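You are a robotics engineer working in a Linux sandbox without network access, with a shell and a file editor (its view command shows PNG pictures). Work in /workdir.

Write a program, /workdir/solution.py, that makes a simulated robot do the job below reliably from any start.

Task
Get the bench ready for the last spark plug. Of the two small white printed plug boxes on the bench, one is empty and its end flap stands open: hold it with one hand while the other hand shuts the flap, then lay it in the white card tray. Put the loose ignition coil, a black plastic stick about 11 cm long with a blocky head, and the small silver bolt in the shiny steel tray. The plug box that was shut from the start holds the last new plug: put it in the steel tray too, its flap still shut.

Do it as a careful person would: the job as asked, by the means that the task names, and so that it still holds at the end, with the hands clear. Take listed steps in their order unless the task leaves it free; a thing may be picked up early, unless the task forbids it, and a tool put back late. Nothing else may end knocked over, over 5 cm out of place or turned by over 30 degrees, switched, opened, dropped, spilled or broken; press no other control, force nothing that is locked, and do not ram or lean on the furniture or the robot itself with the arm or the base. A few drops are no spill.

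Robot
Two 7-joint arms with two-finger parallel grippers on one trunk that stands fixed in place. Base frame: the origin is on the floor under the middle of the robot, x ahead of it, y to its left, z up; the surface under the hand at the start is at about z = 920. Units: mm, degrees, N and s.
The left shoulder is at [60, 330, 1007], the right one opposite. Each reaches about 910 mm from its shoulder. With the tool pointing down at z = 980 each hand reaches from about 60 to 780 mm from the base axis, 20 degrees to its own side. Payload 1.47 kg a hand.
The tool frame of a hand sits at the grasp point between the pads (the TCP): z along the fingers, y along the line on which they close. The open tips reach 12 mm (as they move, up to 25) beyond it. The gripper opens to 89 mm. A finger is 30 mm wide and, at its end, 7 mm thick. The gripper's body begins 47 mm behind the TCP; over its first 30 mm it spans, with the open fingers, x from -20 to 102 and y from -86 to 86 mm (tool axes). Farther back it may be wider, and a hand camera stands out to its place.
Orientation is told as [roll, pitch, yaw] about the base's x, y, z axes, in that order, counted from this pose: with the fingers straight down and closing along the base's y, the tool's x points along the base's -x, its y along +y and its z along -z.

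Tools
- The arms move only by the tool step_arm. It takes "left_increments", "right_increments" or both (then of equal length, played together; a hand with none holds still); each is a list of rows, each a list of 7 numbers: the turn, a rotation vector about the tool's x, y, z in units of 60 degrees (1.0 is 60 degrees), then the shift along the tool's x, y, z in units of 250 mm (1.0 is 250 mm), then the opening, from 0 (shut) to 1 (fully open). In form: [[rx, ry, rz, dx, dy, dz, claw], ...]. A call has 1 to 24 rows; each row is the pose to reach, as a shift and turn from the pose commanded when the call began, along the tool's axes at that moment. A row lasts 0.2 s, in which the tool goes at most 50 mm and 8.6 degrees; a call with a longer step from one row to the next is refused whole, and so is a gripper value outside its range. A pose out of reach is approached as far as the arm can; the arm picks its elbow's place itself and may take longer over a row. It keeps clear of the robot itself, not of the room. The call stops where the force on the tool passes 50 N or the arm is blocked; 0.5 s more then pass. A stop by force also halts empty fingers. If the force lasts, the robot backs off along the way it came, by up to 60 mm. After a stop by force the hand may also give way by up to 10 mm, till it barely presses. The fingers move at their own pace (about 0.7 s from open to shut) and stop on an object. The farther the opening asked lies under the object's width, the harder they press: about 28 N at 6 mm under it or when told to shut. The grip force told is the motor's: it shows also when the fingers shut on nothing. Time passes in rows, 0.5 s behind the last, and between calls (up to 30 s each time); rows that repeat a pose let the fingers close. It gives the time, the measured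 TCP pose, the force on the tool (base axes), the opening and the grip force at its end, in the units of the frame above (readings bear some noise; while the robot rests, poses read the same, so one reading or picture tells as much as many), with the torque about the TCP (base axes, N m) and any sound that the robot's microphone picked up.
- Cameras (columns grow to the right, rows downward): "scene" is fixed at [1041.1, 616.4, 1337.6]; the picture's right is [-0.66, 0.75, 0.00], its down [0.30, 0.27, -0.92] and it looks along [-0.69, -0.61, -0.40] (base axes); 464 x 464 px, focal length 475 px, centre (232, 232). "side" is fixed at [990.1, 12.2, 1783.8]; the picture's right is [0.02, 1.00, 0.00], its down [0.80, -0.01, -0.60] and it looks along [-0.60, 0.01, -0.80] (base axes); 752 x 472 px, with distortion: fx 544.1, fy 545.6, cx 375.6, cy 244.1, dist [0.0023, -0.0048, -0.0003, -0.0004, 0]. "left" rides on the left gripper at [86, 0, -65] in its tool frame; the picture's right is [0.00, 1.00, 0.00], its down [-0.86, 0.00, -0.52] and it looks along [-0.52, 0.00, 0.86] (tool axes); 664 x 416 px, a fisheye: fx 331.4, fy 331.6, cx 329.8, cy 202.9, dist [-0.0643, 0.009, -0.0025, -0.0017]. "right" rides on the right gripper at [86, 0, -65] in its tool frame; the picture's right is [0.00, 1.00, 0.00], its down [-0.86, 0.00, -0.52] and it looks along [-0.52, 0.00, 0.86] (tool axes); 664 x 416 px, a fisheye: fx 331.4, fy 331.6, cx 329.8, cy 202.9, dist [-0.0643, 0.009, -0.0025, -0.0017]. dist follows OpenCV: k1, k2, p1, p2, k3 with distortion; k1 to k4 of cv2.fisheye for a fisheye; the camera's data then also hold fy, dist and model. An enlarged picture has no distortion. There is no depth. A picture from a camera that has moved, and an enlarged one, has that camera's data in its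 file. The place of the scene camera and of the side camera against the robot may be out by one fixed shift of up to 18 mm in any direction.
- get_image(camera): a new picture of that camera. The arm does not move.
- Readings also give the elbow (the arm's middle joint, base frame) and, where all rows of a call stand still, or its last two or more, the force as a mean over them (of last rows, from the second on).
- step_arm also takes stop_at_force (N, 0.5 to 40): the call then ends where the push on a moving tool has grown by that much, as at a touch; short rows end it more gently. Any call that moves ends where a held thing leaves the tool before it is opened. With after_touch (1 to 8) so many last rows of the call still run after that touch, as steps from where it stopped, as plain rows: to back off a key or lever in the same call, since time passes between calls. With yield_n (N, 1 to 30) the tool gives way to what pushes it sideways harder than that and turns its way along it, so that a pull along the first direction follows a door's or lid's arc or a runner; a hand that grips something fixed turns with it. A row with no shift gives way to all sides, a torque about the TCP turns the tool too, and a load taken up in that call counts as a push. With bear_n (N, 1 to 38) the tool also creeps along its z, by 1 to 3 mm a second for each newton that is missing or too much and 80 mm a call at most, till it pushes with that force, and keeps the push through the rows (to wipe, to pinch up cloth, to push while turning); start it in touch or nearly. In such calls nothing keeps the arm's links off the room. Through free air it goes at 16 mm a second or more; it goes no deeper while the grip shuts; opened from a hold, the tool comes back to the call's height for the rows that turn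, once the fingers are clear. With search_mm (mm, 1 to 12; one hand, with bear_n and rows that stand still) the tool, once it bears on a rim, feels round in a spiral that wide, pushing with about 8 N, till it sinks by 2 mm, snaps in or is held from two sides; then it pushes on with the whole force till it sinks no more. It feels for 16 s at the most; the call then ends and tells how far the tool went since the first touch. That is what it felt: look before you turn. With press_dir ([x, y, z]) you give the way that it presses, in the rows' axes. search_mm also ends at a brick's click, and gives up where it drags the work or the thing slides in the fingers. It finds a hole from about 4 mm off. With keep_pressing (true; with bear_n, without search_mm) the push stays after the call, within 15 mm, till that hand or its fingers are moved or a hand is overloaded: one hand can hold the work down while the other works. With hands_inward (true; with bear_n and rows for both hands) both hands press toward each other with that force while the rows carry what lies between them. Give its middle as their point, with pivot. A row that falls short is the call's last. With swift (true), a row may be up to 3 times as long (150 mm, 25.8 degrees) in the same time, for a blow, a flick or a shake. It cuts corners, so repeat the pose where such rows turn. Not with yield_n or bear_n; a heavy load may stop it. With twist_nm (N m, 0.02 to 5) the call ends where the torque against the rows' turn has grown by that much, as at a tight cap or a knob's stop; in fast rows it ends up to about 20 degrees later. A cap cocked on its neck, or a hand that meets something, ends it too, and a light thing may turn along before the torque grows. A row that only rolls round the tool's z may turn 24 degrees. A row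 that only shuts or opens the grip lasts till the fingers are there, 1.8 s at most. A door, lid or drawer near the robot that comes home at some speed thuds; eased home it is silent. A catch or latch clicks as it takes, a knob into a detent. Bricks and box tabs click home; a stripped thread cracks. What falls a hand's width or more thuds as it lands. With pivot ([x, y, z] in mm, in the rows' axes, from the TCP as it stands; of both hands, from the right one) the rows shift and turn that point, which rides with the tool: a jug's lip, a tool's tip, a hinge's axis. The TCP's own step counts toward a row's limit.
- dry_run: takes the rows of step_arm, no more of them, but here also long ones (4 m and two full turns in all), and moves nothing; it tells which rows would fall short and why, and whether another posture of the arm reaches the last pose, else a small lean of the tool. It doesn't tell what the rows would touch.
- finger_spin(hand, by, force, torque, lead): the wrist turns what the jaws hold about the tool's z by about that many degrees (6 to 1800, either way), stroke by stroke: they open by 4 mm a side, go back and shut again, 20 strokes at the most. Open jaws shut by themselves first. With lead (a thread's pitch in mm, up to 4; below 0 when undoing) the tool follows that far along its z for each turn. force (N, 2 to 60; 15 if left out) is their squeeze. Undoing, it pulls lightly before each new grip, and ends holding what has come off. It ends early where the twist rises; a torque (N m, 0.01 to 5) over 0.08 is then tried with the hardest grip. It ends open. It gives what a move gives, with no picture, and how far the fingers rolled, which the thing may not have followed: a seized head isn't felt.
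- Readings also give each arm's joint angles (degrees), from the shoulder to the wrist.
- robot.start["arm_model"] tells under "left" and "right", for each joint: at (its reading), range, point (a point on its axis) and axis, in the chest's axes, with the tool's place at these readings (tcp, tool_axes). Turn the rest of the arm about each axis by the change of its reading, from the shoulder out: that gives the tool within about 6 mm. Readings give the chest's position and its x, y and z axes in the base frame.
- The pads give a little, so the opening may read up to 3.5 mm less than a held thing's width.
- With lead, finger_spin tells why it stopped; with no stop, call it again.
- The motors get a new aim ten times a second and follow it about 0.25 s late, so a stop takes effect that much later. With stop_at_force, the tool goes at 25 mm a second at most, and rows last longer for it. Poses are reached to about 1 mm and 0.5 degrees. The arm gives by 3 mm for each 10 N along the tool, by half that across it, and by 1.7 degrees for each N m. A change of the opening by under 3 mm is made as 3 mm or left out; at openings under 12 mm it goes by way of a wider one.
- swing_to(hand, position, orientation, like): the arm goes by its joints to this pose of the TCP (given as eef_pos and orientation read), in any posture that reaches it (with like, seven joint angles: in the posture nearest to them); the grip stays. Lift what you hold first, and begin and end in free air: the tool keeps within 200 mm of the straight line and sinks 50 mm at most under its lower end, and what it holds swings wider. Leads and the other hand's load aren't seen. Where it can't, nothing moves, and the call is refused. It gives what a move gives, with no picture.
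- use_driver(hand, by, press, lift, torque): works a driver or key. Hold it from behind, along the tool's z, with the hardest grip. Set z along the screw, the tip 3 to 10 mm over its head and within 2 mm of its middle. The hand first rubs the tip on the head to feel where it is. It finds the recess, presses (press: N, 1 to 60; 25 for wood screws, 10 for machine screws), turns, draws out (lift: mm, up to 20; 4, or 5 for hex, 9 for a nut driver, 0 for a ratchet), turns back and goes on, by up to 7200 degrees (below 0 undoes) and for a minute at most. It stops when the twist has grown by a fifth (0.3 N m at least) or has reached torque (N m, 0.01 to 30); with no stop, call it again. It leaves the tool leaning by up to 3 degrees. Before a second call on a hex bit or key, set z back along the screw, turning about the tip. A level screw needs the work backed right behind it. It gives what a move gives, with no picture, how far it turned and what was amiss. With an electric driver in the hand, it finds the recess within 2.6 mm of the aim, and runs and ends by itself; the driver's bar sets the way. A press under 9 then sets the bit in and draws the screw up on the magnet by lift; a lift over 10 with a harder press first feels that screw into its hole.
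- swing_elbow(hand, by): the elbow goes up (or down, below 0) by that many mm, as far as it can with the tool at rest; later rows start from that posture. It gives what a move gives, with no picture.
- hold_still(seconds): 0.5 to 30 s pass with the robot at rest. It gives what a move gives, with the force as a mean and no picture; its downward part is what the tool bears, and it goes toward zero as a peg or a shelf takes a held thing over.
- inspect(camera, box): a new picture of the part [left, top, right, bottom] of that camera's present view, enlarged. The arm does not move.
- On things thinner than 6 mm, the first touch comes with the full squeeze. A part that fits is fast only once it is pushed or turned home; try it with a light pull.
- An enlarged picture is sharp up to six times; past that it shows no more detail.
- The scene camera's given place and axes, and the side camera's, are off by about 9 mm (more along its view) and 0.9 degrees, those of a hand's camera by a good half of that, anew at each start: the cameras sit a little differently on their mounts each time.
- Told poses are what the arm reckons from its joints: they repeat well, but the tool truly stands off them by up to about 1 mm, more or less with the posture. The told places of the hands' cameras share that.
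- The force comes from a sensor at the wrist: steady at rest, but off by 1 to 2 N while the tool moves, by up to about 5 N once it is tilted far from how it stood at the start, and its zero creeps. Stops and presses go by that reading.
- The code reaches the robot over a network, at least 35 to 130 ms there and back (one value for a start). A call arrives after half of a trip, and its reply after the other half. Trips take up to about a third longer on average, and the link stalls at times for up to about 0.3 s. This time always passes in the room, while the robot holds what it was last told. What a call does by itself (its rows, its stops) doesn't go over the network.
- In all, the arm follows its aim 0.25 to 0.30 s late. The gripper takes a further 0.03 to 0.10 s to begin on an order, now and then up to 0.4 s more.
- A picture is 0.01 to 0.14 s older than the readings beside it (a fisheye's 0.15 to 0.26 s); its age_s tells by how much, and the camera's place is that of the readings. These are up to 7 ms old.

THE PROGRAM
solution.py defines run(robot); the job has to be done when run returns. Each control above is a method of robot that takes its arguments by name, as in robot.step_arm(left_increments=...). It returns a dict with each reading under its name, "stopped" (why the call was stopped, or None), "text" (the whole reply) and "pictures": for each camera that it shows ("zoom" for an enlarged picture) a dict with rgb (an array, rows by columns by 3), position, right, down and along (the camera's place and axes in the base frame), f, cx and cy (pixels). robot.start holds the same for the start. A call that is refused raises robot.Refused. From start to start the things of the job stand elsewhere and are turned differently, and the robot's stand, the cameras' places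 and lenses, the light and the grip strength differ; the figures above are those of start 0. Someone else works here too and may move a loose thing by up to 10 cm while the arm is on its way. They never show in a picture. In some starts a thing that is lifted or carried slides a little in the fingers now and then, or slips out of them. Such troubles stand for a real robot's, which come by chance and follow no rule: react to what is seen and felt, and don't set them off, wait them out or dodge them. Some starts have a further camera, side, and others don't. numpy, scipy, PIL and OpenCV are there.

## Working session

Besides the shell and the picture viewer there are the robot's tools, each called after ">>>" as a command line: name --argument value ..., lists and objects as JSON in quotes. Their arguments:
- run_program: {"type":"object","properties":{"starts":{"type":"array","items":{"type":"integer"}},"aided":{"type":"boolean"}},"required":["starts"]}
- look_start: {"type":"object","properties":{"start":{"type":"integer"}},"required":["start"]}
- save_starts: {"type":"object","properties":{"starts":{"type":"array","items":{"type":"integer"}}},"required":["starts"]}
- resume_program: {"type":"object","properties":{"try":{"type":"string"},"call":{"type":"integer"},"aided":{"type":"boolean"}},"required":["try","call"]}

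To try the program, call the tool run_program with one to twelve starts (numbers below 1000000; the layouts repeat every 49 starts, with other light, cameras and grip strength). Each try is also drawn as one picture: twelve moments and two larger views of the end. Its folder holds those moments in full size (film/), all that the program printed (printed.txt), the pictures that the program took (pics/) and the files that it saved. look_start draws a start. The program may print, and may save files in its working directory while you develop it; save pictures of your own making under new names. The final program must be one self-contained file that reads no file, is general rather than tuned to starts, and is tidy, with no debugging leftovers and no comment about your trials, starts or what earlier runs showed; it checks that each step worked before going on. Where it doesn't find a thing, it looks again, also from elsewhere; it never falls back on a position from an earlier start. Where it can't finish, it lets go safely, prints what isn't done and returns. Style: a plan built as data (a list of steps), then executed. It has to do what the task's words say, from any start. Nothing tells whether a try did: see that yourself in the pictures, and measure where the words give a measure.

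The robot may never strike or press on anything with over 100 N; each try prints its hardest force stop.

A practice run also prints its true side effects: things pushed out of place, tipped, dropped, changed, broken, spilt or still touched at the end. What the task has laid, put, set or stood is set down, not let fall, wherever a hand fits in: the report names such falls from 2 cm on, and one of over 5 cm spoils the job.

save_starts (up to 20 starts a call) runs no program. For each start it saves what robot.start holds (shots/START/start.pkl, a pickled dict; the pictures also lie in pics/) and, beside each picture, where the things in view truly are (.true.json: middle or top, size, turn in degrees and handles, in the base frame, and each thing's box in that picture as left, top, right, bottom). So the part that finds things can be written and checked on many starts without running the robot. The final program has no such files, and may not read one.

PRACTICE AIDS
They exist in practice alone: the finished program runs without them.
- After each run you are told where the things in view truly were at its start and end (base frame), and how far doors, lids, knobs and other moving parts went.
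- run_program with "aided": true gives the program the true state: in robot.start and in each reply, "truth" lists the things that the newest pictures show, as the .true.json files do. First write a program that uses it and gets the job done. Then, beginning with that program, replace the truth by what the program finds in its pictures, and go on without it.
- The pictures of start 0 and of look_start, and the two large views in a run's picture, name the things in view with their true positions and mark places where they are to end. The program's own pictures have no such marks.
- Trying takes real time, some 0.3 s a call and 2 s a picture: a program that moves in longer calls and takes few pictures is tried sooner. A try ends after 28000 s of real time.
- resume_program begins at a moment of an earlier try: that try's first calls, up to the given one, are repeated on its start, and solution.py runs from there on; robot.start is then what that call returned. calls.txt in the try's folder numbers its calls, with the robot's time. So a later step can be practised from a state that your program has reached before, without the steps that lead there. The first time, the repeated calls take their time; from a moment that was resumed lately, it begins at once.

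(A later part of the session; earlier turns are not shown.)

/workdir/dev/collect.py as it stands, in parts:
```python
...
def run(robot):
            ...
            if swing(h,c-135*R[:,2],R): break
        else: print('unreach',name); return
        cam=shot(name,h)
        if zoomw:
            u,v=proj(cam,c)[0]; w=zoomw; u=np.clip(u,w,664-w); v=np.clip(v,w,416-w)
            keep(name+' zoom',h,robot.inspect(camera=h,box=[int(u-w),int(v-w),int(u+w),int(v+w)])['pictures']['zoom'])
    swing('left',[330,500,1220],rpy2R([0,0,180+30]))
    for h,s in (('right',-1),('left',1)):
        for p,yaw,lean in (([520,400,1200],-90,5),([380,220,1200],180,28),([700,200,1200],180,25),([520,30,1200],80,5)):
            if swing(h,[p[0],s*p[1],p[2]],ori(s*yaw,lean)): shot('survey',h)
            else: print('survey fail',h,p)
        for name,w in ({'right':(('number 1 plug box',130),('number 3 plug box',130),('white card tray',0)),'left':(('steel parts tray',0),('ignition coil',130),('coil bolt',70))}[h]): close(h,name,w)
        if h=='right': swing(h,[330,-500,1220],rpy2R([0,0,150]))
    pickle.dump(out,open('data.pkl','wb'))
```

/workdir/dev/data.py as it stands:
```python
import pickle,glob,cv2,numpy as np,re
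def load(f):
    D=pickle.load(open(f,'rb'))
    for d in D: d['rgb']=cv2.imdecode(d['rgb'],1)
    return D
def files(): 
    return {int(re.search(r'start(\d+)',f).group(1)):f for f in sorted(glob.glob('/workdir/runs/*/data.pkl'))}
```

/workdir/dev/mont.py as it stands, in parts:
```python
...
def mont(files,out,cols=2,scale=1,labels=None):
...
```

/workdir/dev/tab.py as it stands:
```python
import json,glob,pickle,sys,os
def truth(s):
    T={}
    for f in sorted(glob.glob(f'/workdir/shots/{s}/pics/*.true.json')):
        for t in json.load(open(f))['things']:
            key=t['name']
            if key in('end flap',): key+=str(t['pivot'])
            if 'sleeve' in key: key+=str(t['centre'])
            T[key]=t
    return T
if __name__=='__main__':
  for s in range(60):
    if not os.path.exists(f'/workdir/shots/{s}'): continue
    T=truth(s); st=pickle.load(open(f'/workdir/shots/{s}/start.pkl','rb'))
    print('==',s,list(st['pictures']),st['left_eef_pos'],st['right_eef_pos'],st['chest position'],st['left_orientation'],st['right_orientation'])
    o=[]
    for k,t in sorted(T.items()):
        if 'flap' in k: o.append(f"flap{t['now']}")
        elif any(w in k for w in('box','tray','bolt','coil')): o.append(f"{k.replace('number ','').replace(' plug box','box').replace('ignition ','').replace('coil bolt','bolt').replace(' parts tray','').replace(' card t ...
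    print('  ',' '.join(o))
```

View /tmp/a.png

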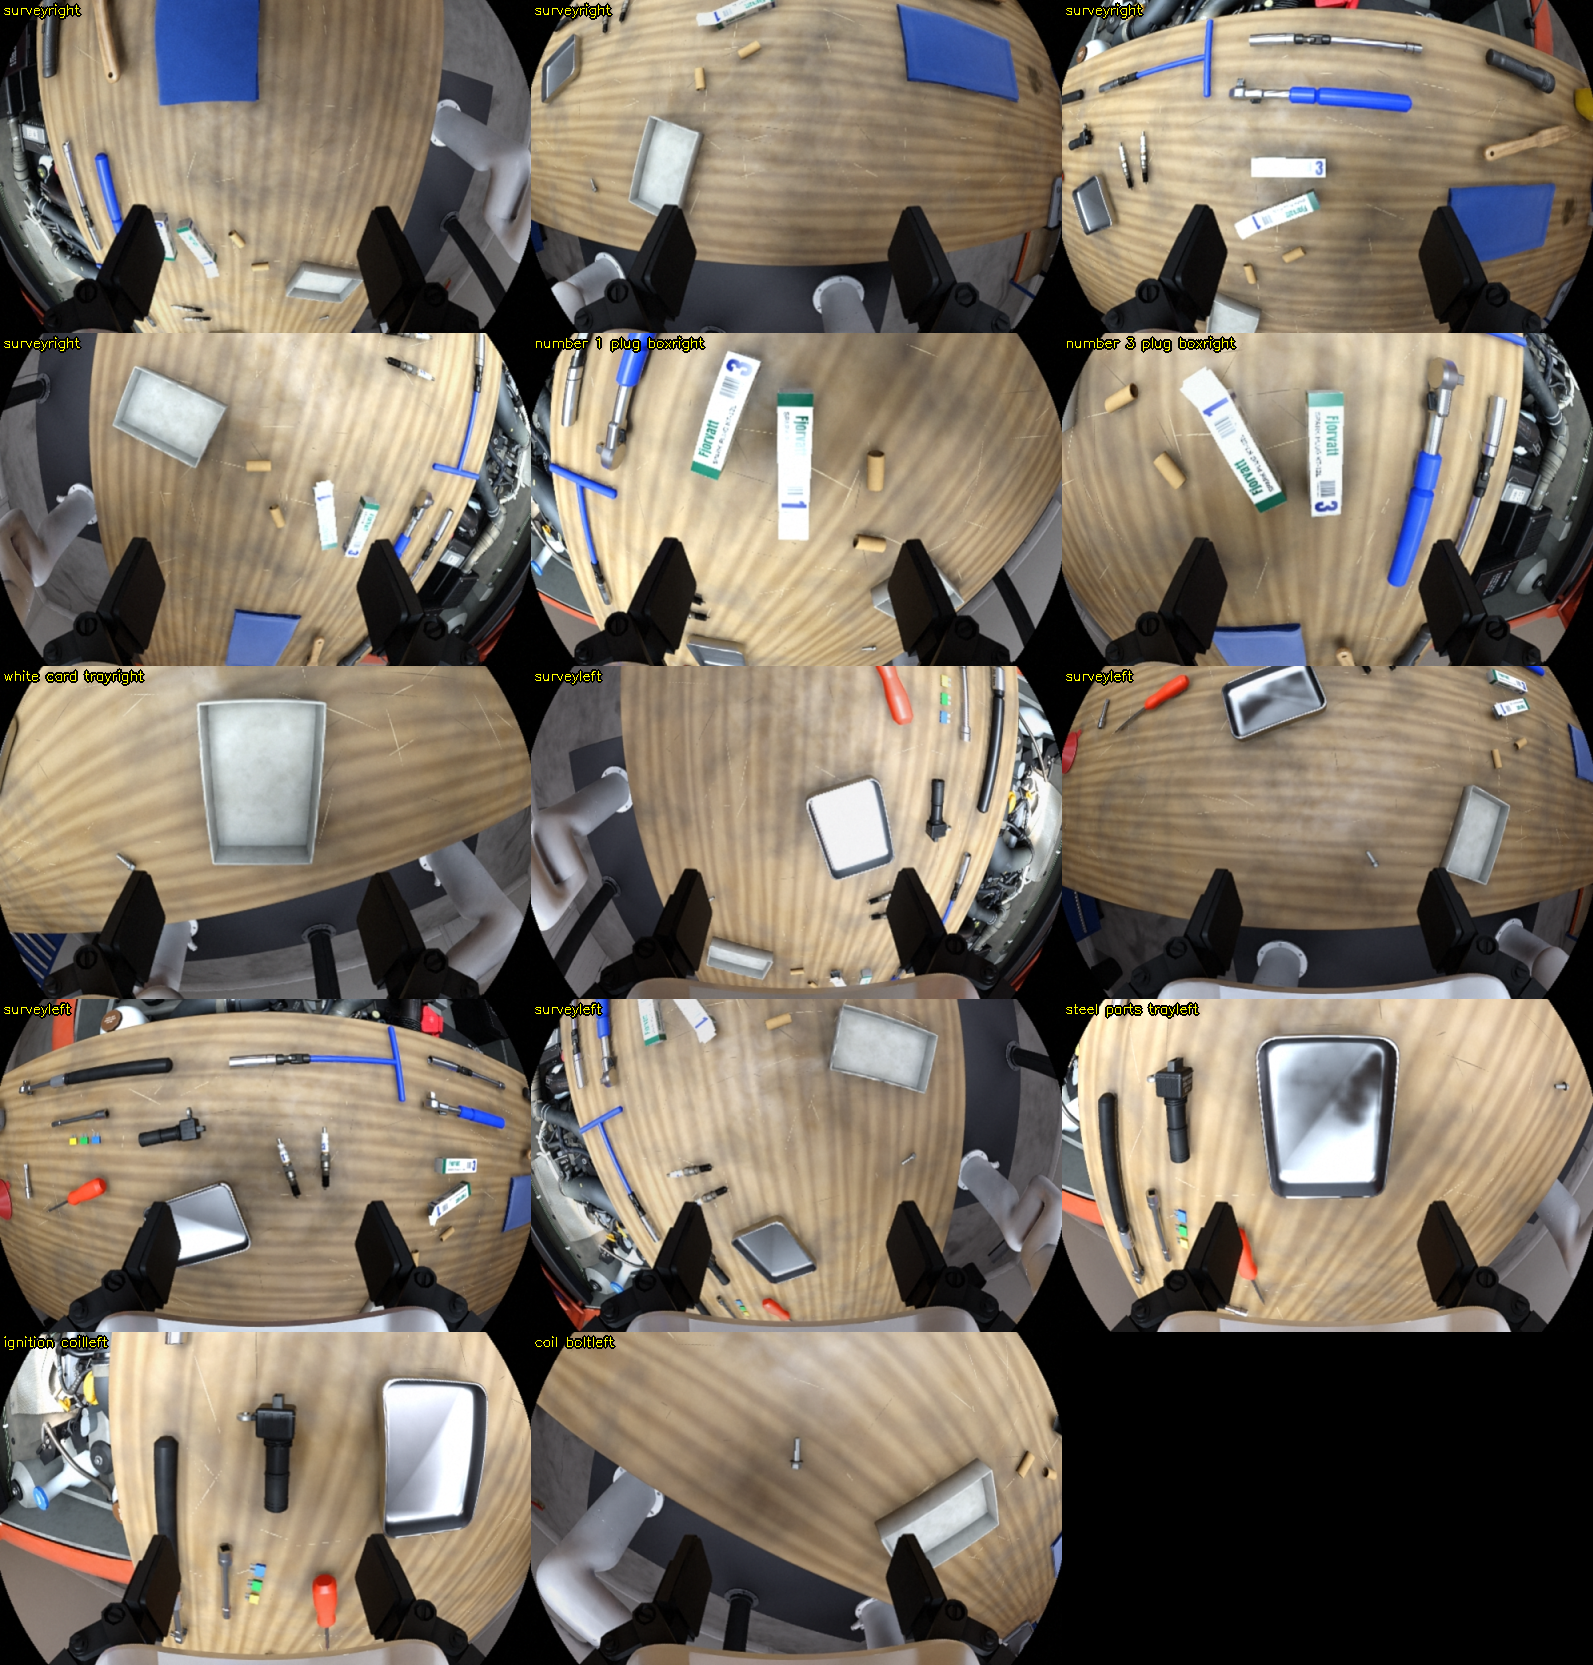

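```bash
cd /workdir; sed -i 's/(\[520,400,1200\],-90,5)/([540,300,1220],-90,0)/; s/(\[520,30,1200\],80,5)/([540,100,1220],80,0)/; s/(\[380,220,1200\],180,28)/([400,220,1220],180,28)/; s/(\[700,200,1200\],180,25)/([660,220,1220],180,30)/' dev/collect.py; cat dev/base.py dev/kin0.py dev/collect.py > solution.py
```

```text
(no output)
```

>>> run_program --starts '[46,32,36,48,21,12]' --aided true

```text
start 46: the program ran to its end; ended at 64 s after 50 calls; force stops 0; side effects: none; picture: runs/009_start46/film.png
truly, at the start (base frame, mm): number 1 plug box middle [600.0, -289.0, 932.0], turned 136.0 degrees; end flap middle [557.0, -247.0, 953.0], turned to 130.0 degrees (shut 0.0, open 170.0); white card tray middle [477.0, -158.0, 935.0], turned 18.0 degrees; coil bolt middle [505.0, 103.0, 925.0], turned -90.0 degrees; steel parts tray middle [553.0, 229.0, 932.0], turned -9.0 degrees; ignition coil middle [907.0, 289.0, 932.0], turned -82.0 degrees; number 3 plug box middle [850.0, -200.0, 932.0], turned -90.0 degrees
truly, at the end (base frame, mm): number 1 plug box middle [600.0, -289.0, 932.0], turned 136.0 degrees; end flap middle [557.0, -247.0, 953.0], turned to 130.0 degrees (shut 0.0, open 170.0); white card tray middle [477.0, -158.0, 935.0], turned 18.0 degrees; coil bolt middle [505.0, 103.0, 925.0], turned -90.0 degrees; steel parts tray middle [553.0, 229.0, 932.0], turned -9.0 degrees; ignition coil middle [907.0, 289.0, 932.0], turned -82.0 degrees; number 3 plug box middle [850.0, -200.0, 932.0], turned -90.0 degrees; cardboard plug sleeve middle [673.0, -130.0, 927.0], turned -80.0 degrees; old number 1 spark plug middle [846.0, 116.0, 927.0], turned 113.0 degrees; old number 2 spark plug middle [860.0, 61.0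, 927.0], turned 96.0 degrees; cardboard plug sleeve middle [714.0, -204.0, 927.0], turned -150.0 degrees
truly, parts that move: end flap turns from 0 (shut) to 170 (open) degrees: 130 at the start, 130 to 130 on the way, 130 at the end; end flap turns from 0 (shut) to 170 (open) degrees: 130 at the start, 130 to 130 on the way, 130 at the end; end flap turns from 0 (shut) to 170 (open) degrees: 0 at the start, 0 to 0 on the way, 0 at the end; blue ratchet reverse lever turns from -25 (shut) to 25 (open) degrees: 25 at the start, 25 to 25 on the way, 25 at the end; blue ratchet square drive turns from 0 (shut) to 360 (open) degrees: 0 at the start, 0 to 0 on the way, 0 at the end

start 32: the program ran to its end; ended at 64 s after 50 calls; force stops 0; side effects: none; picture: runs/009_start32/film.png
truly, at the start (base frame, mm): number 1 plug box middle [797.0, -417.0, 932.0], turned -179.0 degrees; end flap middle [736.0, -418.0, 953.0], turned to 130.0 degrees (shut 0.0, open 170.0); white card tray middle [341.0, -55.0, 935.0], turned -173.0 degrees; coil bolt middle [355.0, 103.0, 925.0], turned -90.0 degrees; steel parts tray middle [560.0, 271.0, 932.0], turned 75.0 degrees; ignition coil middle [757.0, 289.0, 932.0], turned -82.0 degrees; number 3 plug box middle [700.0, -200.0, 932.0], turned -90.0 degrees; cardboard plug sleeve middle [523.0, -130.0, 927.0], turned -80.0 degrees; cardboard plug sleeve middle [564.0, -204.0, 927.0], turned -150.0 degrees; old number 1 spark plug middle [696.0, 116.0, 927.0], turned 113.0 degrees; old number 2 spark plug middle [710.0, 61.0, 927.0], turned 96.0 degrees
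truly, at the end (base frame, mm): number 1 plug box middle [797.0, -417.0, 932.0], turned -179.0 degrees; end flap middle [736.0, -418.0, 953.0], turned to 130.0 degrees (shut 0.0, open 170.0); white card tray middle [341.0, -55.0, 935.0], turned -173.0 degrees; coil bolt middle [355.0, 103.0, 925.0], turned -90.0 degrees; steel parts tray middle [560.0, 271.0, 932.0], turned 75.0 degrees; ignition coil middle [757.0, 289.0, 932.0], turned -82.0 degrees; number 3 plug box middle [700.0, -200.0, 932.0], turned -90.0 degrees; cardboard plug sleeve middle [523.0, -130.0, 927.0], turned -80.0 degrees; old number 1 spark plug middle [696.0, 116.0, 927.0], turned 113.0 degrees; old number 2 spark plug middle [710.0, 61.0, 927.0], turned 96.0 degrees; cardboard plug sleeve middle [564.0, -204.0, 927.0], turned -150.0 degrees; blue rag middle [594.0, -585.0, 926.0], its own corners [[523.0, -727.0, 923.0], [528.0, -726.0, 929.0], [529.0, -445.0, 929.0], [525.0, -446.0, 923.0]], 53% lying open
truly, parts that move: end flap turns from 0 (shut) to 170 (open) degrees: 130 at the start, 130 to 130 on the way, 130 at the end; end flap turns from 0 (shut) to 170 (open) degrees: 130 at the start, 130 to 130 on the way, 130 at the end; end flap turns from 0 (shut) to 170 (open) degrees: 0 at the start, 0 to 0 on the way, 0 at the end; blue ratchet square drive turns from 0 (shut) to 360 (open) degrees: 0 at the start, 0 to 0 on the way, 0 at the end; blue ratchet reverse lever turns from -25 (shut) to 25 (open) degrees: 25 at the start, 25 to 25 on the way, 25 at the end

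start 36: the program ran to its end; ended at 62 s after 50 calls; force stops 0; side effects: none; picture: runs/009_start36/film.png
truly, at the start (base frame, mm): number 1 plug box middle [757.0, -193.0, 932.0], turned 178.0 degrees; end flap middle [696.0, -191.0, 953.0], turned to 130.0 degrees (shut 0.0, open 170.0); white card tray middle [404.0, 28.0, 935.0], turned -33.0 degrees; coil bolt middle [405.0, 203.0, 925.0], turned -90.0 degrees; steel parts tray middle [471.0, 391.0, 932.0], turned -15.0 degrees; ignition coil middle [807.0, 389.0, 932.0], turned -82.0 degrees; number 3 plug box middle [750.0, -100.0, 932.0], turned -90.0 degrees; vice jaw middle [292.0, -900.0, 990.0], slid to 0.0 (shut 0.0, open 80.0); vice screw bar middle [218.0, -900.0, 966.0], turned to 0.0 degrees (shut 0.0, open 200.0); blue rag middle [644.0, -485.0, 926.0], its own corners [[573.0, -627.0, 923.0], [578.0, -626.0, 929.0], [580.0, -345.0, 929.0], [576.0, -346.0, 923.0]], 53% lying open; cardboard plug sleeve middle [573.0, -30.0, 927.0], turned -80.0 degrees
truly, at the end (base frame, mm): number 1 plug box middle [757.0, -193.0, 932.0], turned 178.0 degrees; end flap middle [696.0, -191.0, 953.0], turned to 130.0 degrees (shut 0.0, open 170.0); white card tray middle [404.0, 28.0, 935.0], turned -33.0 degrees; coil bolt middle [405.0, 203.0, 925.0], turned -90.0 degrees; steel parts tray middle [471.0, 391.0, 932.0], turned -15.0 degrees; ignition coil middle [807.0, 389.0, 932.0], turned -82.0 degrees; number 3 plug box middle [750.0, -100.0, 932.0], turned -90.0 degrees; cardboard plug sleeve middle [573.0, -30.0, 927.0], turned -80.0 degrees; old number 1 spark plug middle [746.0, 216.0, 927.0], turned 113.0 degrees; old number 2 spark plug middle [760.0, 161.0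, 927.0], turned 96.0 degrees; cardboard plug sleeve middle [614.0, -104.0, 927.0], turned -150.0 degrees; blue rag middle [644.0, -485.0, 926.0], its own corners [[573.0, -627.0, 923.0], [578.0, -626.0, 929.0], [580.0, -345.0, 929.0], [576.0, -346.0, 923.0]], 53% lying open
truly, parts that move: end flap turns from 0 (shut) to 170 (open) degrees: 130 at the start, 130 to 130 on the way, 130 at the end; vice jaw slides from 0 (shut) to 80 (open) mm: 0 at the start, 0 to 0 on the way, 0 at the end; vice screw bar turns from 0 (shut) to 200 (open) degrees: 0 at the start, 0 to 0 on the way, 0 at the end; end flap turns from 0 (shut) to 170 (open) degrees: 130 at the start, 130 to 130 on the way, 130 at the end; end flap turns from 0 (shut) to 170 (open) degrees: 0 at the start, 0 to 0 on the way, 0 at the end; blue ratchet reverse lever turns from -25 (shut) to 25 (open) degrees: 25 at the start, 25 to 25 on the way, 25 at the end; blue ratchet square drive turns from 0 (shut) to 360 (open) degrees: 0 at the start, 0 to 0 on the way, 0 at the end

start 48: the program ran to its end; ended at 63 s after 50 calls; force stops 0; side effects: none; picture: runs/009_start48/film.png
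truly, at the start (base frame, mm): number 1 plug box middle [378.0, -202.0, 932.0], turned -61.0 degrees; end flap middle [407.0, -255.0, 953.0], turned to 130.0 degrees (shut 0.0, open 170.0); white card tray middle [340.0, -65.0, 935.0], turned -176.0 degrees; coil bolt middle [305.0, 154.0, 925.0], turned -90.0 degrees; steel parts tray middle [323.0, 302.0, 932.0], turned 157.0 degrees; ignition coil middle [707.0, 339.0, 932.0], turned -82.0 degrees; number 3 plug box middle [650.0, -150.0, 932.0], turned -90.0 degrees; cardboard plug sleeve middle [514.0, -154.0, 927.0], turned -150.0 degrees; cardboard plug sleeve middle [473.0, -80.0, 927.0], turned -80.0 degrees; blue rag middle [545.0, -535.0, 926.0], its own corners [[473.0, -677.0, 923.0], [478.0, -676.0, 929.0], [480.0, -395.0, 929.0], [476.0, -396.0, 923.0]], 53% lying open; end flap middle [650.0, -200.0, 932.0], turned to 0.0 degrees (shut 0.0, open 170.0); old number 1 spark plug middle [646.0, 166.0, 927.0], turned 113.0 degrees; old number 2 spark plug middle [660.0, 111.0, 927.0], turned 96.0 degrees; blue ratchet middle [746.0, -192.0, 934.0], turned -93.0 degrees
truly, at the end (base frame, mm): number 1 plug box middle [378.0, -202.0, 932.0], turned -61.0 degrees; end flap middle [407.0, -255.0, 953.0], turned to 130.0 degrees (shut 0.0, open 170.0); white card tray middle [340.0, -65.0, 935.0], turned -176.0 degrees; coil bolt middle [305.0, 154.0, 925.0], turned -90.0 degrees; steel parts tray middle [323.0, 302.0, 932.0], turned 157.0 degrees; ignition coil middle [707.0, 339.0, 932.0], turned -82.0 degrees; number 3 plug box middle [650.0, -150.0, 932.0], turned -90.0 degrees; cardboard plug sleeve middle [473.0, -80.0, 927.0], turned -80.0 degrees; old number 1 spark plug middle [646.0,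 166.0, 927.0], turned 113.0 degrees; blue rag middle [545.0, -535.0, 926.0], its own corners [[473.0, -677.0, 923.0], [478.0, -676.0, 929.0], [480.0, -395.0, 929.0], [476.0, -396.0, 923.0]], 53% lying open; old number 2 spark plug middle [660.0, 111.0, 927.0], turned 96.0 degrees; cardboard plug sleeve middle [514.0, -154.0, 927.0], turned -150.0 degrees
truly, parts that move: end flap turns from 0 (shut) to 170 (open) degrees: 130 at the start, 130 to 130 on the way, 130 at the end; end flap turns from 0 (shut) to 170 (open) degrees: 0 at the start, 0 to 0 on the way, 0 at the end; blue ratchet reverse lever turns from -25 (shut) to 25 (open) degrees: 25 at the start, 25 to 25 on the way, 25 at the end; blue ratchet square drive turns from 0 (shut) to 360 (open) degrees: 0 at the start, 0 to 0 on the way, 0 at the end; end flap turns from 0 (shut) to 170 (open) degrees: 130 at the start, 130 to 130 on the way, 130 at the end

start 21: the program ran to its end; ended at 66 s after 50 calls; force stops 0; side effects: none; picture: runs/009_start21/film.png
truly, at the start (base frame, mm): number 1 plug box middle [401.0, -259.0, 932.0], turned -164.0 degrees; end flap middle [343.0, -276.0, 953.0], turned to 130.0 degrees (shut 0.0, open 170.0); white card tray middle [296.0, -25.0, 935.0], turned 26.0 degrees; coil bolt middle [355.0, 153.0, 925.0], turned -90.0 degrees; steel parts tray middle [472.0, 62.0, 932.0], turned -89.0 degrees; ignition coil middle [757.0, 339.0, 932.0], turned -82.0 degrees; number 3 plug box middle [700.0, -150.0, 932.0], turned -90.0 degrees; cardboard plug sleeve middle [564.0, -154.0, 927.0], turned -150.0 degrees; cardboard plug sleeve middle [523.0, -80.0, 927.0], turned -80.0 degrees; blue rag middle [594.0, -535.0, 926.0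], its own corners [[523.0, -677.0, 923.0], [528.0, -676.0, 929.0], [530.0, -395.0, 929.0], [525.0, -396.0, 923.0]], 53% lying open; end flap middle [700.0, -201.0, 932.0], turned to 0.0 degrees (shut 0.0, open 170.0); old number 1 spark plug middle [696.0, 166.0, 927.0], turned 113.0 degrees; old number 2 spark plug middle [710.0, 111.0, 927.0], turned 96.0 degrees
truly, at the end (base frame, mm): number 1 plug box middle [401.0, -259.0, 932.0], turned -164.0 degrees; end flap middle [343.0, -276.0, 953.0], turned to 130.0 degrees (shut 0.0, open 170.0); white card tray middle [296.0, -25.0, 935.0], turned 26.0 degrees; coil bolt middle [355.0, 153.0, 925.0], turned -90.0 degrees; steel parts tray middle [472.0, 62.0, 932.0], turned -89.0 degrees; ignition coil middle [757.0, 339.0, 932.0], turned -82.0 degrees; number 3 plug box middle [700.0, -150.0, 932.0], turned -90.0 degrees; cardboard plug sleeve middle [523.0, -80.0, 927.0], turned -80.0 degrees; old number 1 spark plug middle [696.0, 166.0, 927.0], turned 113.0 degrees; old number 2 spark plug middle [710.0, 111.0, 927.0], turned 96.0 degrees; cardboard plug sleeve middle [564.0, -154.0, 927.0], turned -150.0 degrees; blue rag middle [594.0, -535.0, 926.0], its own corners [[523.0, -677.0, 923.0], [528.0, -676.0, 929.0], [530.0, -395.0, 929.0], [525.0, -396.0, 923.0]], 53% lying open
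truly, parts that move: end flap turns from 0 (shut) to 170 (open) degrees: 130 at the start, 130 to 130 on the way, 130 at the end; end flap turns from 0 (shut) to 170 (open) degrees: 0 at the start, 0 to 0 on the way, 0 at the end; blue ratchet reverse lever turns from -25 (shut) to 25 (open) degrees: 25 at the start, 25 to 25 on the way, 25 at the end; blue ratchet square drive turns from 0 (shut) to 360 (open) degrees: 0 at the start, 0 to 0 on the way, 0 at the end; end flap turns from 0 (shut) to 170 (open) degrees: 130 at the start, 130 to 130 on the way, 130 at the end

start 12: the program ran to its end; ended at 61 s after 50 calls; force stops 0; side effects: none; picture: runs/009_start12/film.png
truly, at the start (base frame, mm): number 1 plug box middle [681.0, -348.0, 932.0], turned -24.0 degrees; end flap middle [736.0, -373.0, 953.0], turned to 130.0 degrees (shut 0.0, open 170.0); white card tray middle [383.0, -167.0, 935.0], turned 22.0 degrees; coil bolt middle [355.0, 153.0, 925.0], turned -90.0 degrees; steel parts tray middle [359.0, -1.0, 932.0], turned 88.0 degrees; ignition coil middle [757.0, 339.0, 932.0], turned -82.0 degrees; number 3 plug box middle [700.0, -150.0, 932.0], turned -90.0 degrees; cardboard plug sleeve middle [523.0, -80.0, 927.0], turned -80.0 degrees; cardboard plug sleeve middle [564.0, -154.0, 927.0], turned -150.0 degrees
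truly, at the end (base frame, mm): number 1 plug box middle [681.0, -348.0, 932.0], turned -24.0 degrees; end flap middle [736.0, -373.0, 953.0], turned to 130.0 degrees (shut 0.0, open 170.0); white card tray middle [383.0, -167.0, 935.0], turned 22.0 degrees; coil bolt middle [355.0, 153.0, 925.0], turned -90.0 degrees; steel parts tray middle [359.0, -1.0, 932.0], turned 88.0 degrees; ignition coil middle [757.0, 339.0, 932.0], turned -82.0 degrees; number 3 plug box middle [700.0, -150.0, 932.0], turned -90.0 degrees; cardboard plug sleeve middle [523.0, -80.0, 927.0], turned -80.0 degrees; old number 1 spark plug middle [696.0, 166.0, 927.0], turned 113.0 degrees; old number 2 spark plug middle [710.0, 111.0, 927.0], turned 96.0 degrees; cardboard plug sleeve middle [564.0, -154.0, 927.0], turned -150.0 degrees; blue rag middle [594.0, -535.0, 926.0], its own corners [[523.0, -677.0, 923.0], [528.0, -676.0, 929.0], [530.0, -395.0, 929.0], [525.0, -396.0, 923.0]], 53% lying open
truly, parts that move: end flap turns from 0 (shut) to 170 (open) degrees: 130 at the start, 130 to 130 on the way, 130 at the end; end flap turns from 0 (shut) to 170 (open) degrees: 130 at the start, 130 to 130 on the way, 130 at the end; end flap turns from 0 (shut) to 170 (open) degrees: 0 at the start, 0 to 0 on the way, 0 at the end; blue ratchet reverse lever turns from -25 (shut) to 25 (open) degrees: 25 at the start, 25 to 25 on the way, 25 at the end; blue ratchet square drive turns from 0 (shut) to 360 (open) degrees: 0 at the start, 0 to 0 on the way, 0 at the end
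```

```bash
mkdir -p /workdir/src; cd /workdir; cat > src/00_head.py <<'E'
"""Get the bench ready for the last spark plug.

Lengths are in mm, angles in degrees, poses are 4 x 4 matrices in the base frame.
The frame of a thing has x along its length and z up, and lies on its long axis.
"""
from dataclasses import dataclass
from itertools import combinations, product

import cv2
import numpy as np
from scipy.optimize import least_squares, minimize
from scipy.spatial.transform import Rotation

BENCH = 920.0
X, Y, Z = np.eye(3)
HANDS = ("right", "left")


class Trouble(Exception):
    """A step did not work out; the message says what was seen or felt."""


# ---------------------------------------------------------------- geometry

def turn(axis, degrees):
    """The rotation matrix about a unit axis."""
    angle = np.radians(degrees)
    skew = np.array([[0, -axis[2], axis[1]], [axis[2], 0, -axis[0]], [-axis[1], axis[0], 0]])
    return np.eye(3) + np.sin(angle) * skew + (1 - np.cos(angle)) * skew @ skew


def frame(position=(0, 0, 0), axes=np.eye(3)):
    pose = np.eye(4)
    pose[:3, :3], pose[:3, 3] = axes, position
    return pose


def lying(x, y, z, yaw):
    return frame((x, y, z), turn(Z, yaw))


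def shifted(pose, offset):
    return frame(offset) @ pose


def inverse(pose):
    return frame(-pose[:3, :3].T @ pose[:3, 3], pose[:3, :3].T)


def placed(pose, points):
    return np.asarray(points, float) @ pose[:3, :3].T + pose[:3, 3]


def unit(vector):
    return vector / np.linalg.norm(vector, axis=-1, keepdims=True)


def heading(vector):
    return np.degrees(np.arctan2(vector[1], vector[0]))


def apart(a, b):
    """The distance between two poses, seen from above."""
    return np.linalg.norm(a[:2, 3] - b[:2, 3])


def rotvec(axes):
    return Rotation.from_matrix(axes).as_rotvec(degrees=True)


def nudge(values):
    """The pose of a shift and a rotation vector."""
    return frame(values[:3], Rotation.from_rotvec(values[3:], degrees=True).as_matrix())


def block(xs, ys, zs, spacing=5.0):
    """Points that fill a block."""
    ticks = [np.linspace(a, b, int(np.ceil(abs(b - a) / spacing)) + 1) for a, b in (xs, ys, zs)]
    return np.stack(np.meshgrid(*ticks), -1).reshape(-1, 3)


def tip_reach(gap):
    """How far the finger tips stand beyond the TCP at an opening."""
    return np.sqrt(55.0 ** 2 - ((gap - 18.0) / 2) ** 2) - 30.0


def hand_blocks(gap):
    """The fingers, their linkage, the gripper's body and its camera, in the tool frame."""
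    tip, inner = tip_reach(gap), gap / 2
    finger = [((-15, 15), (inner, inner + 7), (tip - 8, tip)),
              ((-15, 15), (inner, inner + 14), (tip - 38, tip - 8)),
              ((-17, 17), (inner, inner + 30), (tip - 56, tip - 38)),
              ((-19, 19), (inner, max(inner + 42, 62)), (tip - 80, tip - 56))]
    mirrored = [(xs, (-ys[1], -ys[0]), zs) for xs, ys, zs in finger]
    return finger + mirrored + [((-26, 26), (-52, 52), (-80, -47)), ((66, 104), (-18, 18), (-90, -47))]


E
cat > src/10_view.py <<'E'
# ---------------------------------------------------------------- pictures

@dataclass
class Sheet:
    """A level grid of cells: rows run along y, columns along x."""
    x: float
    y: float
    columns: int
    rows: int
    cell: float

    @classmethod
    def around(cls, point, reach, cell):
        count = 2 * int(reach / cell) + 1
        return cls(point[0] - count // 2 * cell, point[1] - count // 2 * cell, count, count, cell)

    def points(self, z):
        columns, rows = np.meshgrid(np.arange(self.columns), np.arange(self.rows))
        return self.point(columns, rows, z)

    def point(self, column, row, z):
        x, y = self.x + column * self.cell, self.y + row * self.cell
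        return np.stack([x, y, np.full_like(x, z, dtype=float)], -1)

    def cells(self, points):
        return (np.asarray(points)[..., :2] - (self.x, self.y)) / self.cell


def sample(image, pixels, outside=0.0):
    """The image's values at pixels that lie between its grid points."""
    spots = np.asarray(pixels, np.float32).reshape(-1, 2)
    count = len(spots)
    grid = np.resize(spots, (count // 1024 + 1, min(count, 1024), 2))
    values = cv2.remap(image, grid, None, cv2.INTER_LINEAR, borderValue=(outside,) * 4)
    return values.reshape(-1, *image.shape[2:])[:count].reshape(*np.shape(pixels)[:-1], *image.shape[2:])


def blurred(image, sigma):
    return cv2.GaussianBlur(image, (0, 0), sigma)


class View:
    """One picture of a hand's camera, with the geometry that it was taken with."""

    def __init__(self, picture, tool, gap, mount_error):
        self.rgb = np.asarray(picture["rgb"], np.float32)
        self.told = frame(picture["position"], np.c_[picture["right"], picture["down"], picture["along"]])
        self.focal = np.array([picture["f"], picture.get("fy", picture["f"])])
        self.centre = np.array([picture["cx"], picture["cy"]])
        self.bend = picture["dist"] if picture.get("model") == "fisheye" else None
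        self.tool, self.gap = tool, gap
        self.correct(mount_error)

    def correct(self, mount_error):
        """Takes the camera's true place on its mount into account."""
        self.pose = self.told @ mount_error
        self.eye = self.pose[:3, 3]
        self.clear = self.unhidden()

    def pixels(self, points):
        local = (np.asarray(points, float) - self.eye) @ self.pose[:3, :3]
        if self.bend is None:
            return self.centre + self.focal * local[..., :2] / np.maximum(local[..., 2:], 1e-3)
        off = np.maximum(np.linalg.norm(local[..., :2], axis=-1, keepdims=True), 1e-9)
        return self.centre + self.focal * local[..., :2] / off * self.bent(np.arctan2(off, local[..., 2:]))

    def bent(self, angle):
        square = np.minimum(angle, 1.3) ** 2
        k1, k2, k3, k4 = self.bend
        return angle * (1 + square * (k1 + square * (k2 + square * (k3 + square * k4))))

    def unhidden(self):
        """1 where the picture shows the room rather than the hand or the lens's rim."""
        height, width = self.rgb.shape[:2]
        mask = np.ones((height, width), np.uint8)
        if self.bend is not None:
            rows, columns = np.indices(mask.shape)
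            mask[np.hypot(columns - self.centre[0], rows - self.centre[1]) > 0.475 * width] = 0
        for xs, ys, zs in hand_blocks(self.gap)[:-1]:
            corners = self.pixels(placed(self.tool, block(xs, ys, zs, 15)))
            cv2.fillConvexPoly(mask, cv2.convexHull(np.clip(corners, -9999, 9999).astype(np.int32)), 0)
        margin = 2 * int(self.focal[0] / 110) + 1
        return cv2.erode(mask, np.ones((margin, margin), np.uint8), borderValue=0).astype(np.float32)

    def shows(self, points):
        return sample(self.clear, self.pixels(points)) > 0.99

    def flat(self, sheet, z, image=None):
        """The picture laid out on a level plane, and where that is valid."""
        pixels = self.pixels(sheet.points(z))
        return sample(self.rgb if image is None else image, pixels), sample(self.clear, pixels) > 0.99


WORK_AREA = Sheet(150.0, -660.0, 440, 661, 2.0)


def grain_matches(views):
    """Pairs of bench points at which two views show the same patch of wood grain."""
    half, search = 16, 11
    grains = []
    for view in views:
        light, valid = view.flat(WORK_AREA, BENCH, blurred(np.log(view.rgb.sum(-1) + 30), 0.7))
        steep = np.linalg.norm(WORK_AREA.points(BENCH) - view.eye, axis=-1) < 1.7 * (view.eye[2] - BENCH)
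        grains.append((np.tanh((blurred(light, 0.8) - blurred(light, 5.0)) / 0.06), valid & steep))
    matches = []
    for a, b in combinations(range(len(views)), 2):
        reach = half + search
        shared = cv2.erode((grains[a][1] & grains[b][1]).astype(np.uint8), np.ones((2 * reach + 1,) * 2, np.uint8),
                           borderValue=0)
        for row, column in 12 * np.argwhere(shared[::12, ::12]):
            patch = grains[a][0][row - half:row + half + 1, column - half:column + half + 1]
            field = grains[b][0][row - reach:row + reach + 1, column - reach:column + reach + 1]
            score = cv2.matchTemplate(field, patch, cv2.TM_CCOEFF_NORMED)
            _, best, _, (u, v) = cv2.minMaxLoc(score)
            if best < 0.6 or not (0 < u < 2 * search and 0 < v < 2 * search):
                continue
            dv, du = np.gradient(score[v - 1:v + 2, u - 1:u + 2])
            mixed = (du[2, 1] - du[0, 1]) / 2
            curve = -np.array([[2 * (du[1, 2] - du[1, 1]), mixed], [mixed, 2 * (dv[2, 1] - dv[1, 1])]])
            if np.linalg.eigvalsh(curve)[0] < 0.004:
                continue
            slide = np.linalg.solve(curve, [du[1, 1], dv[1, 1]]) + (u - search, v - search)
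            here = WORK_AREA.point(column, row, BENCH)
            there = WORK_AREA.point(column + slide[0], row + slide[1], BENCH)
            matches.append((a, b, placed(inverse(views[a].pose), here), placed(inverse(views[b].pose), there),
                            np.linalg.cholesky(curve / (1.05 - best)).T))
    return matches


def calibrate(views, mount_error):
    """The error of the camera's mount that makes all views of the bench's grain agree."""
    for _ in range(2):
        matches = grain_matches(views)
        if len(matches) < 20:
            break
        first, second, rays_first, rays_second, weights = map(np.array, zip(*matches))
        told = np.array([view.told for view in views])

        def misfit(values):
            poses = told @ nudge(values)
            spots = []
            for index, rays in ((first, rays_first), (second, rays_second)):
                eyes, rays = poses[index, :3, 3], np.einsum("nij,nj->ni", poses[index, :3, :3], rays)
                spots.append((eyes + rays * (BENCH - eyes[:, 2:]) / rays[:, 2:])[:, :2])
            return np.r_[np.einsum("nij,nj->ni", weights, spots[0] - spots[1]).ravel(), values / (8, 8, 8, 1, 1, 1)]

        values = np.zeros(6)
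        for loss, scale in (("soft_l1", 1.0), ("cauchy", 0.5)):
            values = least_squares(misfit, values, loss=loss, f_scale=scale).x
        mount_error = nudge(values)
        for view in views:
            view.correct(mount_error)
    return mount_error


E
cat > dev/lab.py <<'E'
import sys,glob,time,os,pickle
sys.path.insert(0,'/workdir/dev')
from data import *; from mont import mont
for f in sorted(glob.glob('/workdir/src/*.py')): exec(compile(open(f).read(),f,'exec'))
np.set_printoptions(precision=1,suppress=True,linewidth=200)
_a=np.radians(31.12)
MOUNT=frame((86,0,-64),np.c_[(0,1,0),(-np.cos(_a),0,-np.sin(_a)),(-np.sin(_a),0,np.cos(_a))])
def mk(d,err=np.eye(4)):
    told=frame(d['position'],np.c_[d['right'],d['down'],d['along']])
    v=View(d,told@inverse(MOUNT),d['gap'],err); v.tag=d['tag']; v.truth=d.get('truth'); v.hand=d['hand']; return v
def views(s):
    D=load(files()[s]); f=f'/tmp/cal{s}.pkl'
    if os.path.exists(f): E=pickle.load(open(f,'rb'))
    else:
        E={h:calibrate([mk(d) for d in D if d['hand']==h and d['tag'] in('start','survey')],np.eye(4)) for h in HANDS}; pickle.dump(E,open(f,'wb'))
    return [mk(d,E[d['hand']]) for d in D]
def bgr(x): return np.ascontiguousarray(np.clip(x,0,255).astype(np.uint8)[:,:,::-1])
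E
cat > /tmp/t.py <<'E'
exec(open('/workdir/dev/lab.py').read())
for s,f in files().items():
    D=load(f)
    for h in HANDS:
        o=[]
        for sel in (lambda d:d['tag'] in('start','survey'), lambda d:'zoom' not in d['tag']):
            V=[mk(d) for d in D if d['hand']==h and sel(d)]; t=time.time()
            E=calibrate(V,np.eye(4)); o+=[E[:3,3],rotvec(E[:3,:3])*10,len(grain_matches(V)),round(time.time()-t,1)]
        print(s,h,*o)
V=views(48)
ims=[]
for v in V:
    if v.tag in('survey','start'):
        im,ok=v.flat(WORK_AREA,BENCH); ims.append(bgr(im*ok[...,None]))
mont(ims,'/tmp/a.png',5,0.7)
E
python3 /tmp/t.py
```

```text
1 right [ 2.7 -4.7 -0.6] [-0.5 -1.6  6.7] 669 2.3 [ 2.1 -4.6 -0.6] [-0.4 -0.8  6.9] 1057 3.5
1 left [ 2.2  3.6 -0.9] [-0.7 -4.7 -2.9] 1143 2.8 [ 1.2  3.6 -0.9] [-0.8 -3.6 -3.9] 1509 4.3
4 right [1.8 4.7 4.4] [-4.   0.8 -3.7] 1093 3.0 [1.7 4.6 4.5] [-4.1  1.  -3.8] 1389 3.3
4 left [-1.6  4.  -9.6] [-2.9  1.8  0.7] 950 2.9 [-2.2  4.4 -9.2] [-2.3  2.5 -0.5] 1378 4.0
12 right [-0.1  3.4  3.9] [-2.3 -0.2 -0.8] 1467 3.5 [-0.2  3.   3.9] [-2.7 -0.1 -0.5] 1997 5.1
12 left [ 2.2 -6.3 -0.9] [ 1.3 -1.5 -2.9] 1371 3.3 [ 1.9 -6.6 -0.9] [ 0.9 -1.1 -3. ] 1810 4.7
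21 right [7.8 4.6 7.6] [1.3 3.2 0.6] 1394 3.2 [7.8 4.4 7.6] [1.1 3.2 0.3] 1835 4.6
21 left [-2.1  5.2  1.3] [ 6.   1.1 -1.3] 1268 3.2 [-2.7  5.1  1.4] [ 5.8  1.9 -2. ] 1688 4.6
32 right [ 0.5  0.9 -5.3] [ 2.8 -1.3 -0.9] 1444 3.2 [ 0.1  0.7 -5.3] [ 2.5 -0.7 -0.9] 1816 4.6
32 left [ 0.4 -0.1 -4.9] [-3.3  0.7 -1.1] 1210 3.2 [-0.3  0.4 -4.2] [-2.7  1.6 -2. ] 1692 4.8
36 right [-1.5 -3.7 -2. ] [0.4 2.3 2.8] 1104 2.8 [-1.6 -4.2 -2. ] [-0.2  2.3  2.9] 1413 4.2
36 left [ 1.4  0.4 -6.4] [-5.4  2.2  3.3] 1535 3.6 [ 1.   1.  -6.1] [-4.7  2.7  2.7] 1938 5.0
46 right [ 1.2 -3.8 -4.9] [ 3.   1.4 -4.1] 1270 3.6 [ 0.8 -4.  -4.9] [ 2.7  1.9 -3.8] 1779 5.1
46 left [ 3.1  0.4 -5.9] [-2.  -1.3  5.5] 1095 3.4 [ 2.7 -0.4 -6.2] [-3.  -0.7  4.8] 1516 4.7
48 right [0.6 0.6 0.6] [ 1.  -2.  -0.4] 1311 3.2 [0.5 0.4 0.5] [ 0.8 -1.8 -0.2] 1790 4.5
48 left [-2.3 -0.9  3.4] [-3.1 -2.8  4.8] 1552 3.1 [-2.8 -1.   3.4] [-3.3 -2.   3.9] 1997 4.7
```

View /tmp/a.png

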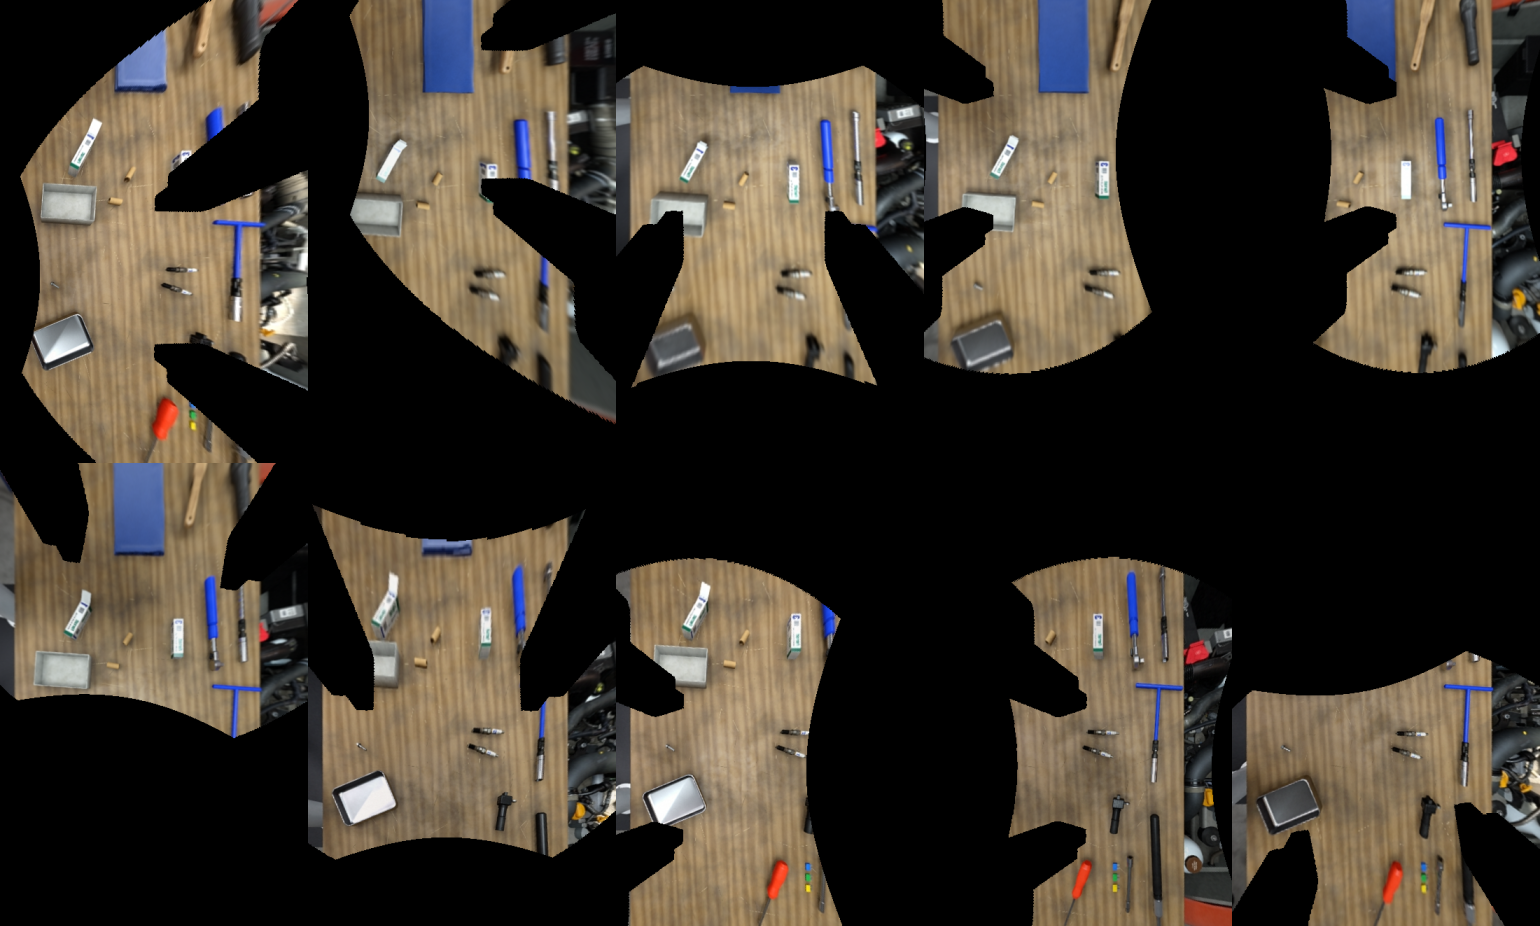

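```bash
cd /workdir; cat >> dev/lab.py <<'E'
from tab import truth as start_truth
def start_views(s):
    st=pickle.load(open(f'/workdir/shots/{s}/start.pkl','rb')); out=[]
    for h in HANDS:
        d=dict(st['pictures'][h]); d.update(gap=88.8,tag='start',hand=h,truth=start_truth(s)); out.append(mk(d))
    return out
E
cat > /tmp/t.py <<'E'
exec(open('/workdir/dev/lab.py').read())
np.set_printoptions(precision=2)
R=[]
for s in range(60):
    for v in start_views(s):
        P=block((300,750),(-500,500),(920,920),10); P=P[v.shows(P)]
        c=np.log(sample(blurred(v.rgb,1),v.pixels(P))+8); a=c[:,0]-c[:,2]; g=c[:,1]-(c[:,0]+c[:,2])/2; l=c.mean(1)
        t=np.array(v.truth['white card tray']['centre'])-[0,0,14]
        if not v.shows(t[None])[0]: continue
        w=np.log(sample(blurred(v.rgb,2),v.pixels(t[None]))[0]+8)
        R.append([np.median(a),np.percentile(a,15)-np.median(a),np.median(g),np.exp(np.median(l)),w[0]-w[2]-np.median(a),w[1]-(w[0]+w[2])/2-np.median(g),w.mean()-np.median(l)])
R=np.array(R); print(len(R)); print(np.percentile(R,[0,5,50,95,100],axis=0))
ims=[]
for s in (4,21,46):
  for v in views(s):
    if v.tag in('number 1 plug box','coil bolt','steel parts tray'):
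        P=block((300,750),(-500,500),(920,920),10); P=P[v.shows(P)]
        c=np.log(blurred(v.rgb,0.8)+8); a=c[...,0]-c[...,2]; am=np.median(sample(a,v.pixels(P)))
        ims.append(np.hstack([bgr(v.rgb),bgr(np.repeat(((am-a)/0.6*200+55)[...,None],3,2))]))
mont(ims,'/tmp/a.png',2,0.6)
E
python3 /tmp/t.py
```

```text
116
[[  0.18  -0.42   0.02  94.9   -0.49  -0.06   0.11]
 [  0.24  -0.35   0.03 102.87  -0.43  -0.05   0.27]
 [  0.36  -0.16   0.05 135.37  -0.39  -0.03   0.48]
 [  0.46  -0.08   0.07 180.26  -0.31  -0.02   0.6 ]
 [  0.53  -0.06   0.08 216.51  -0.19  -0.02   0.64]]
```

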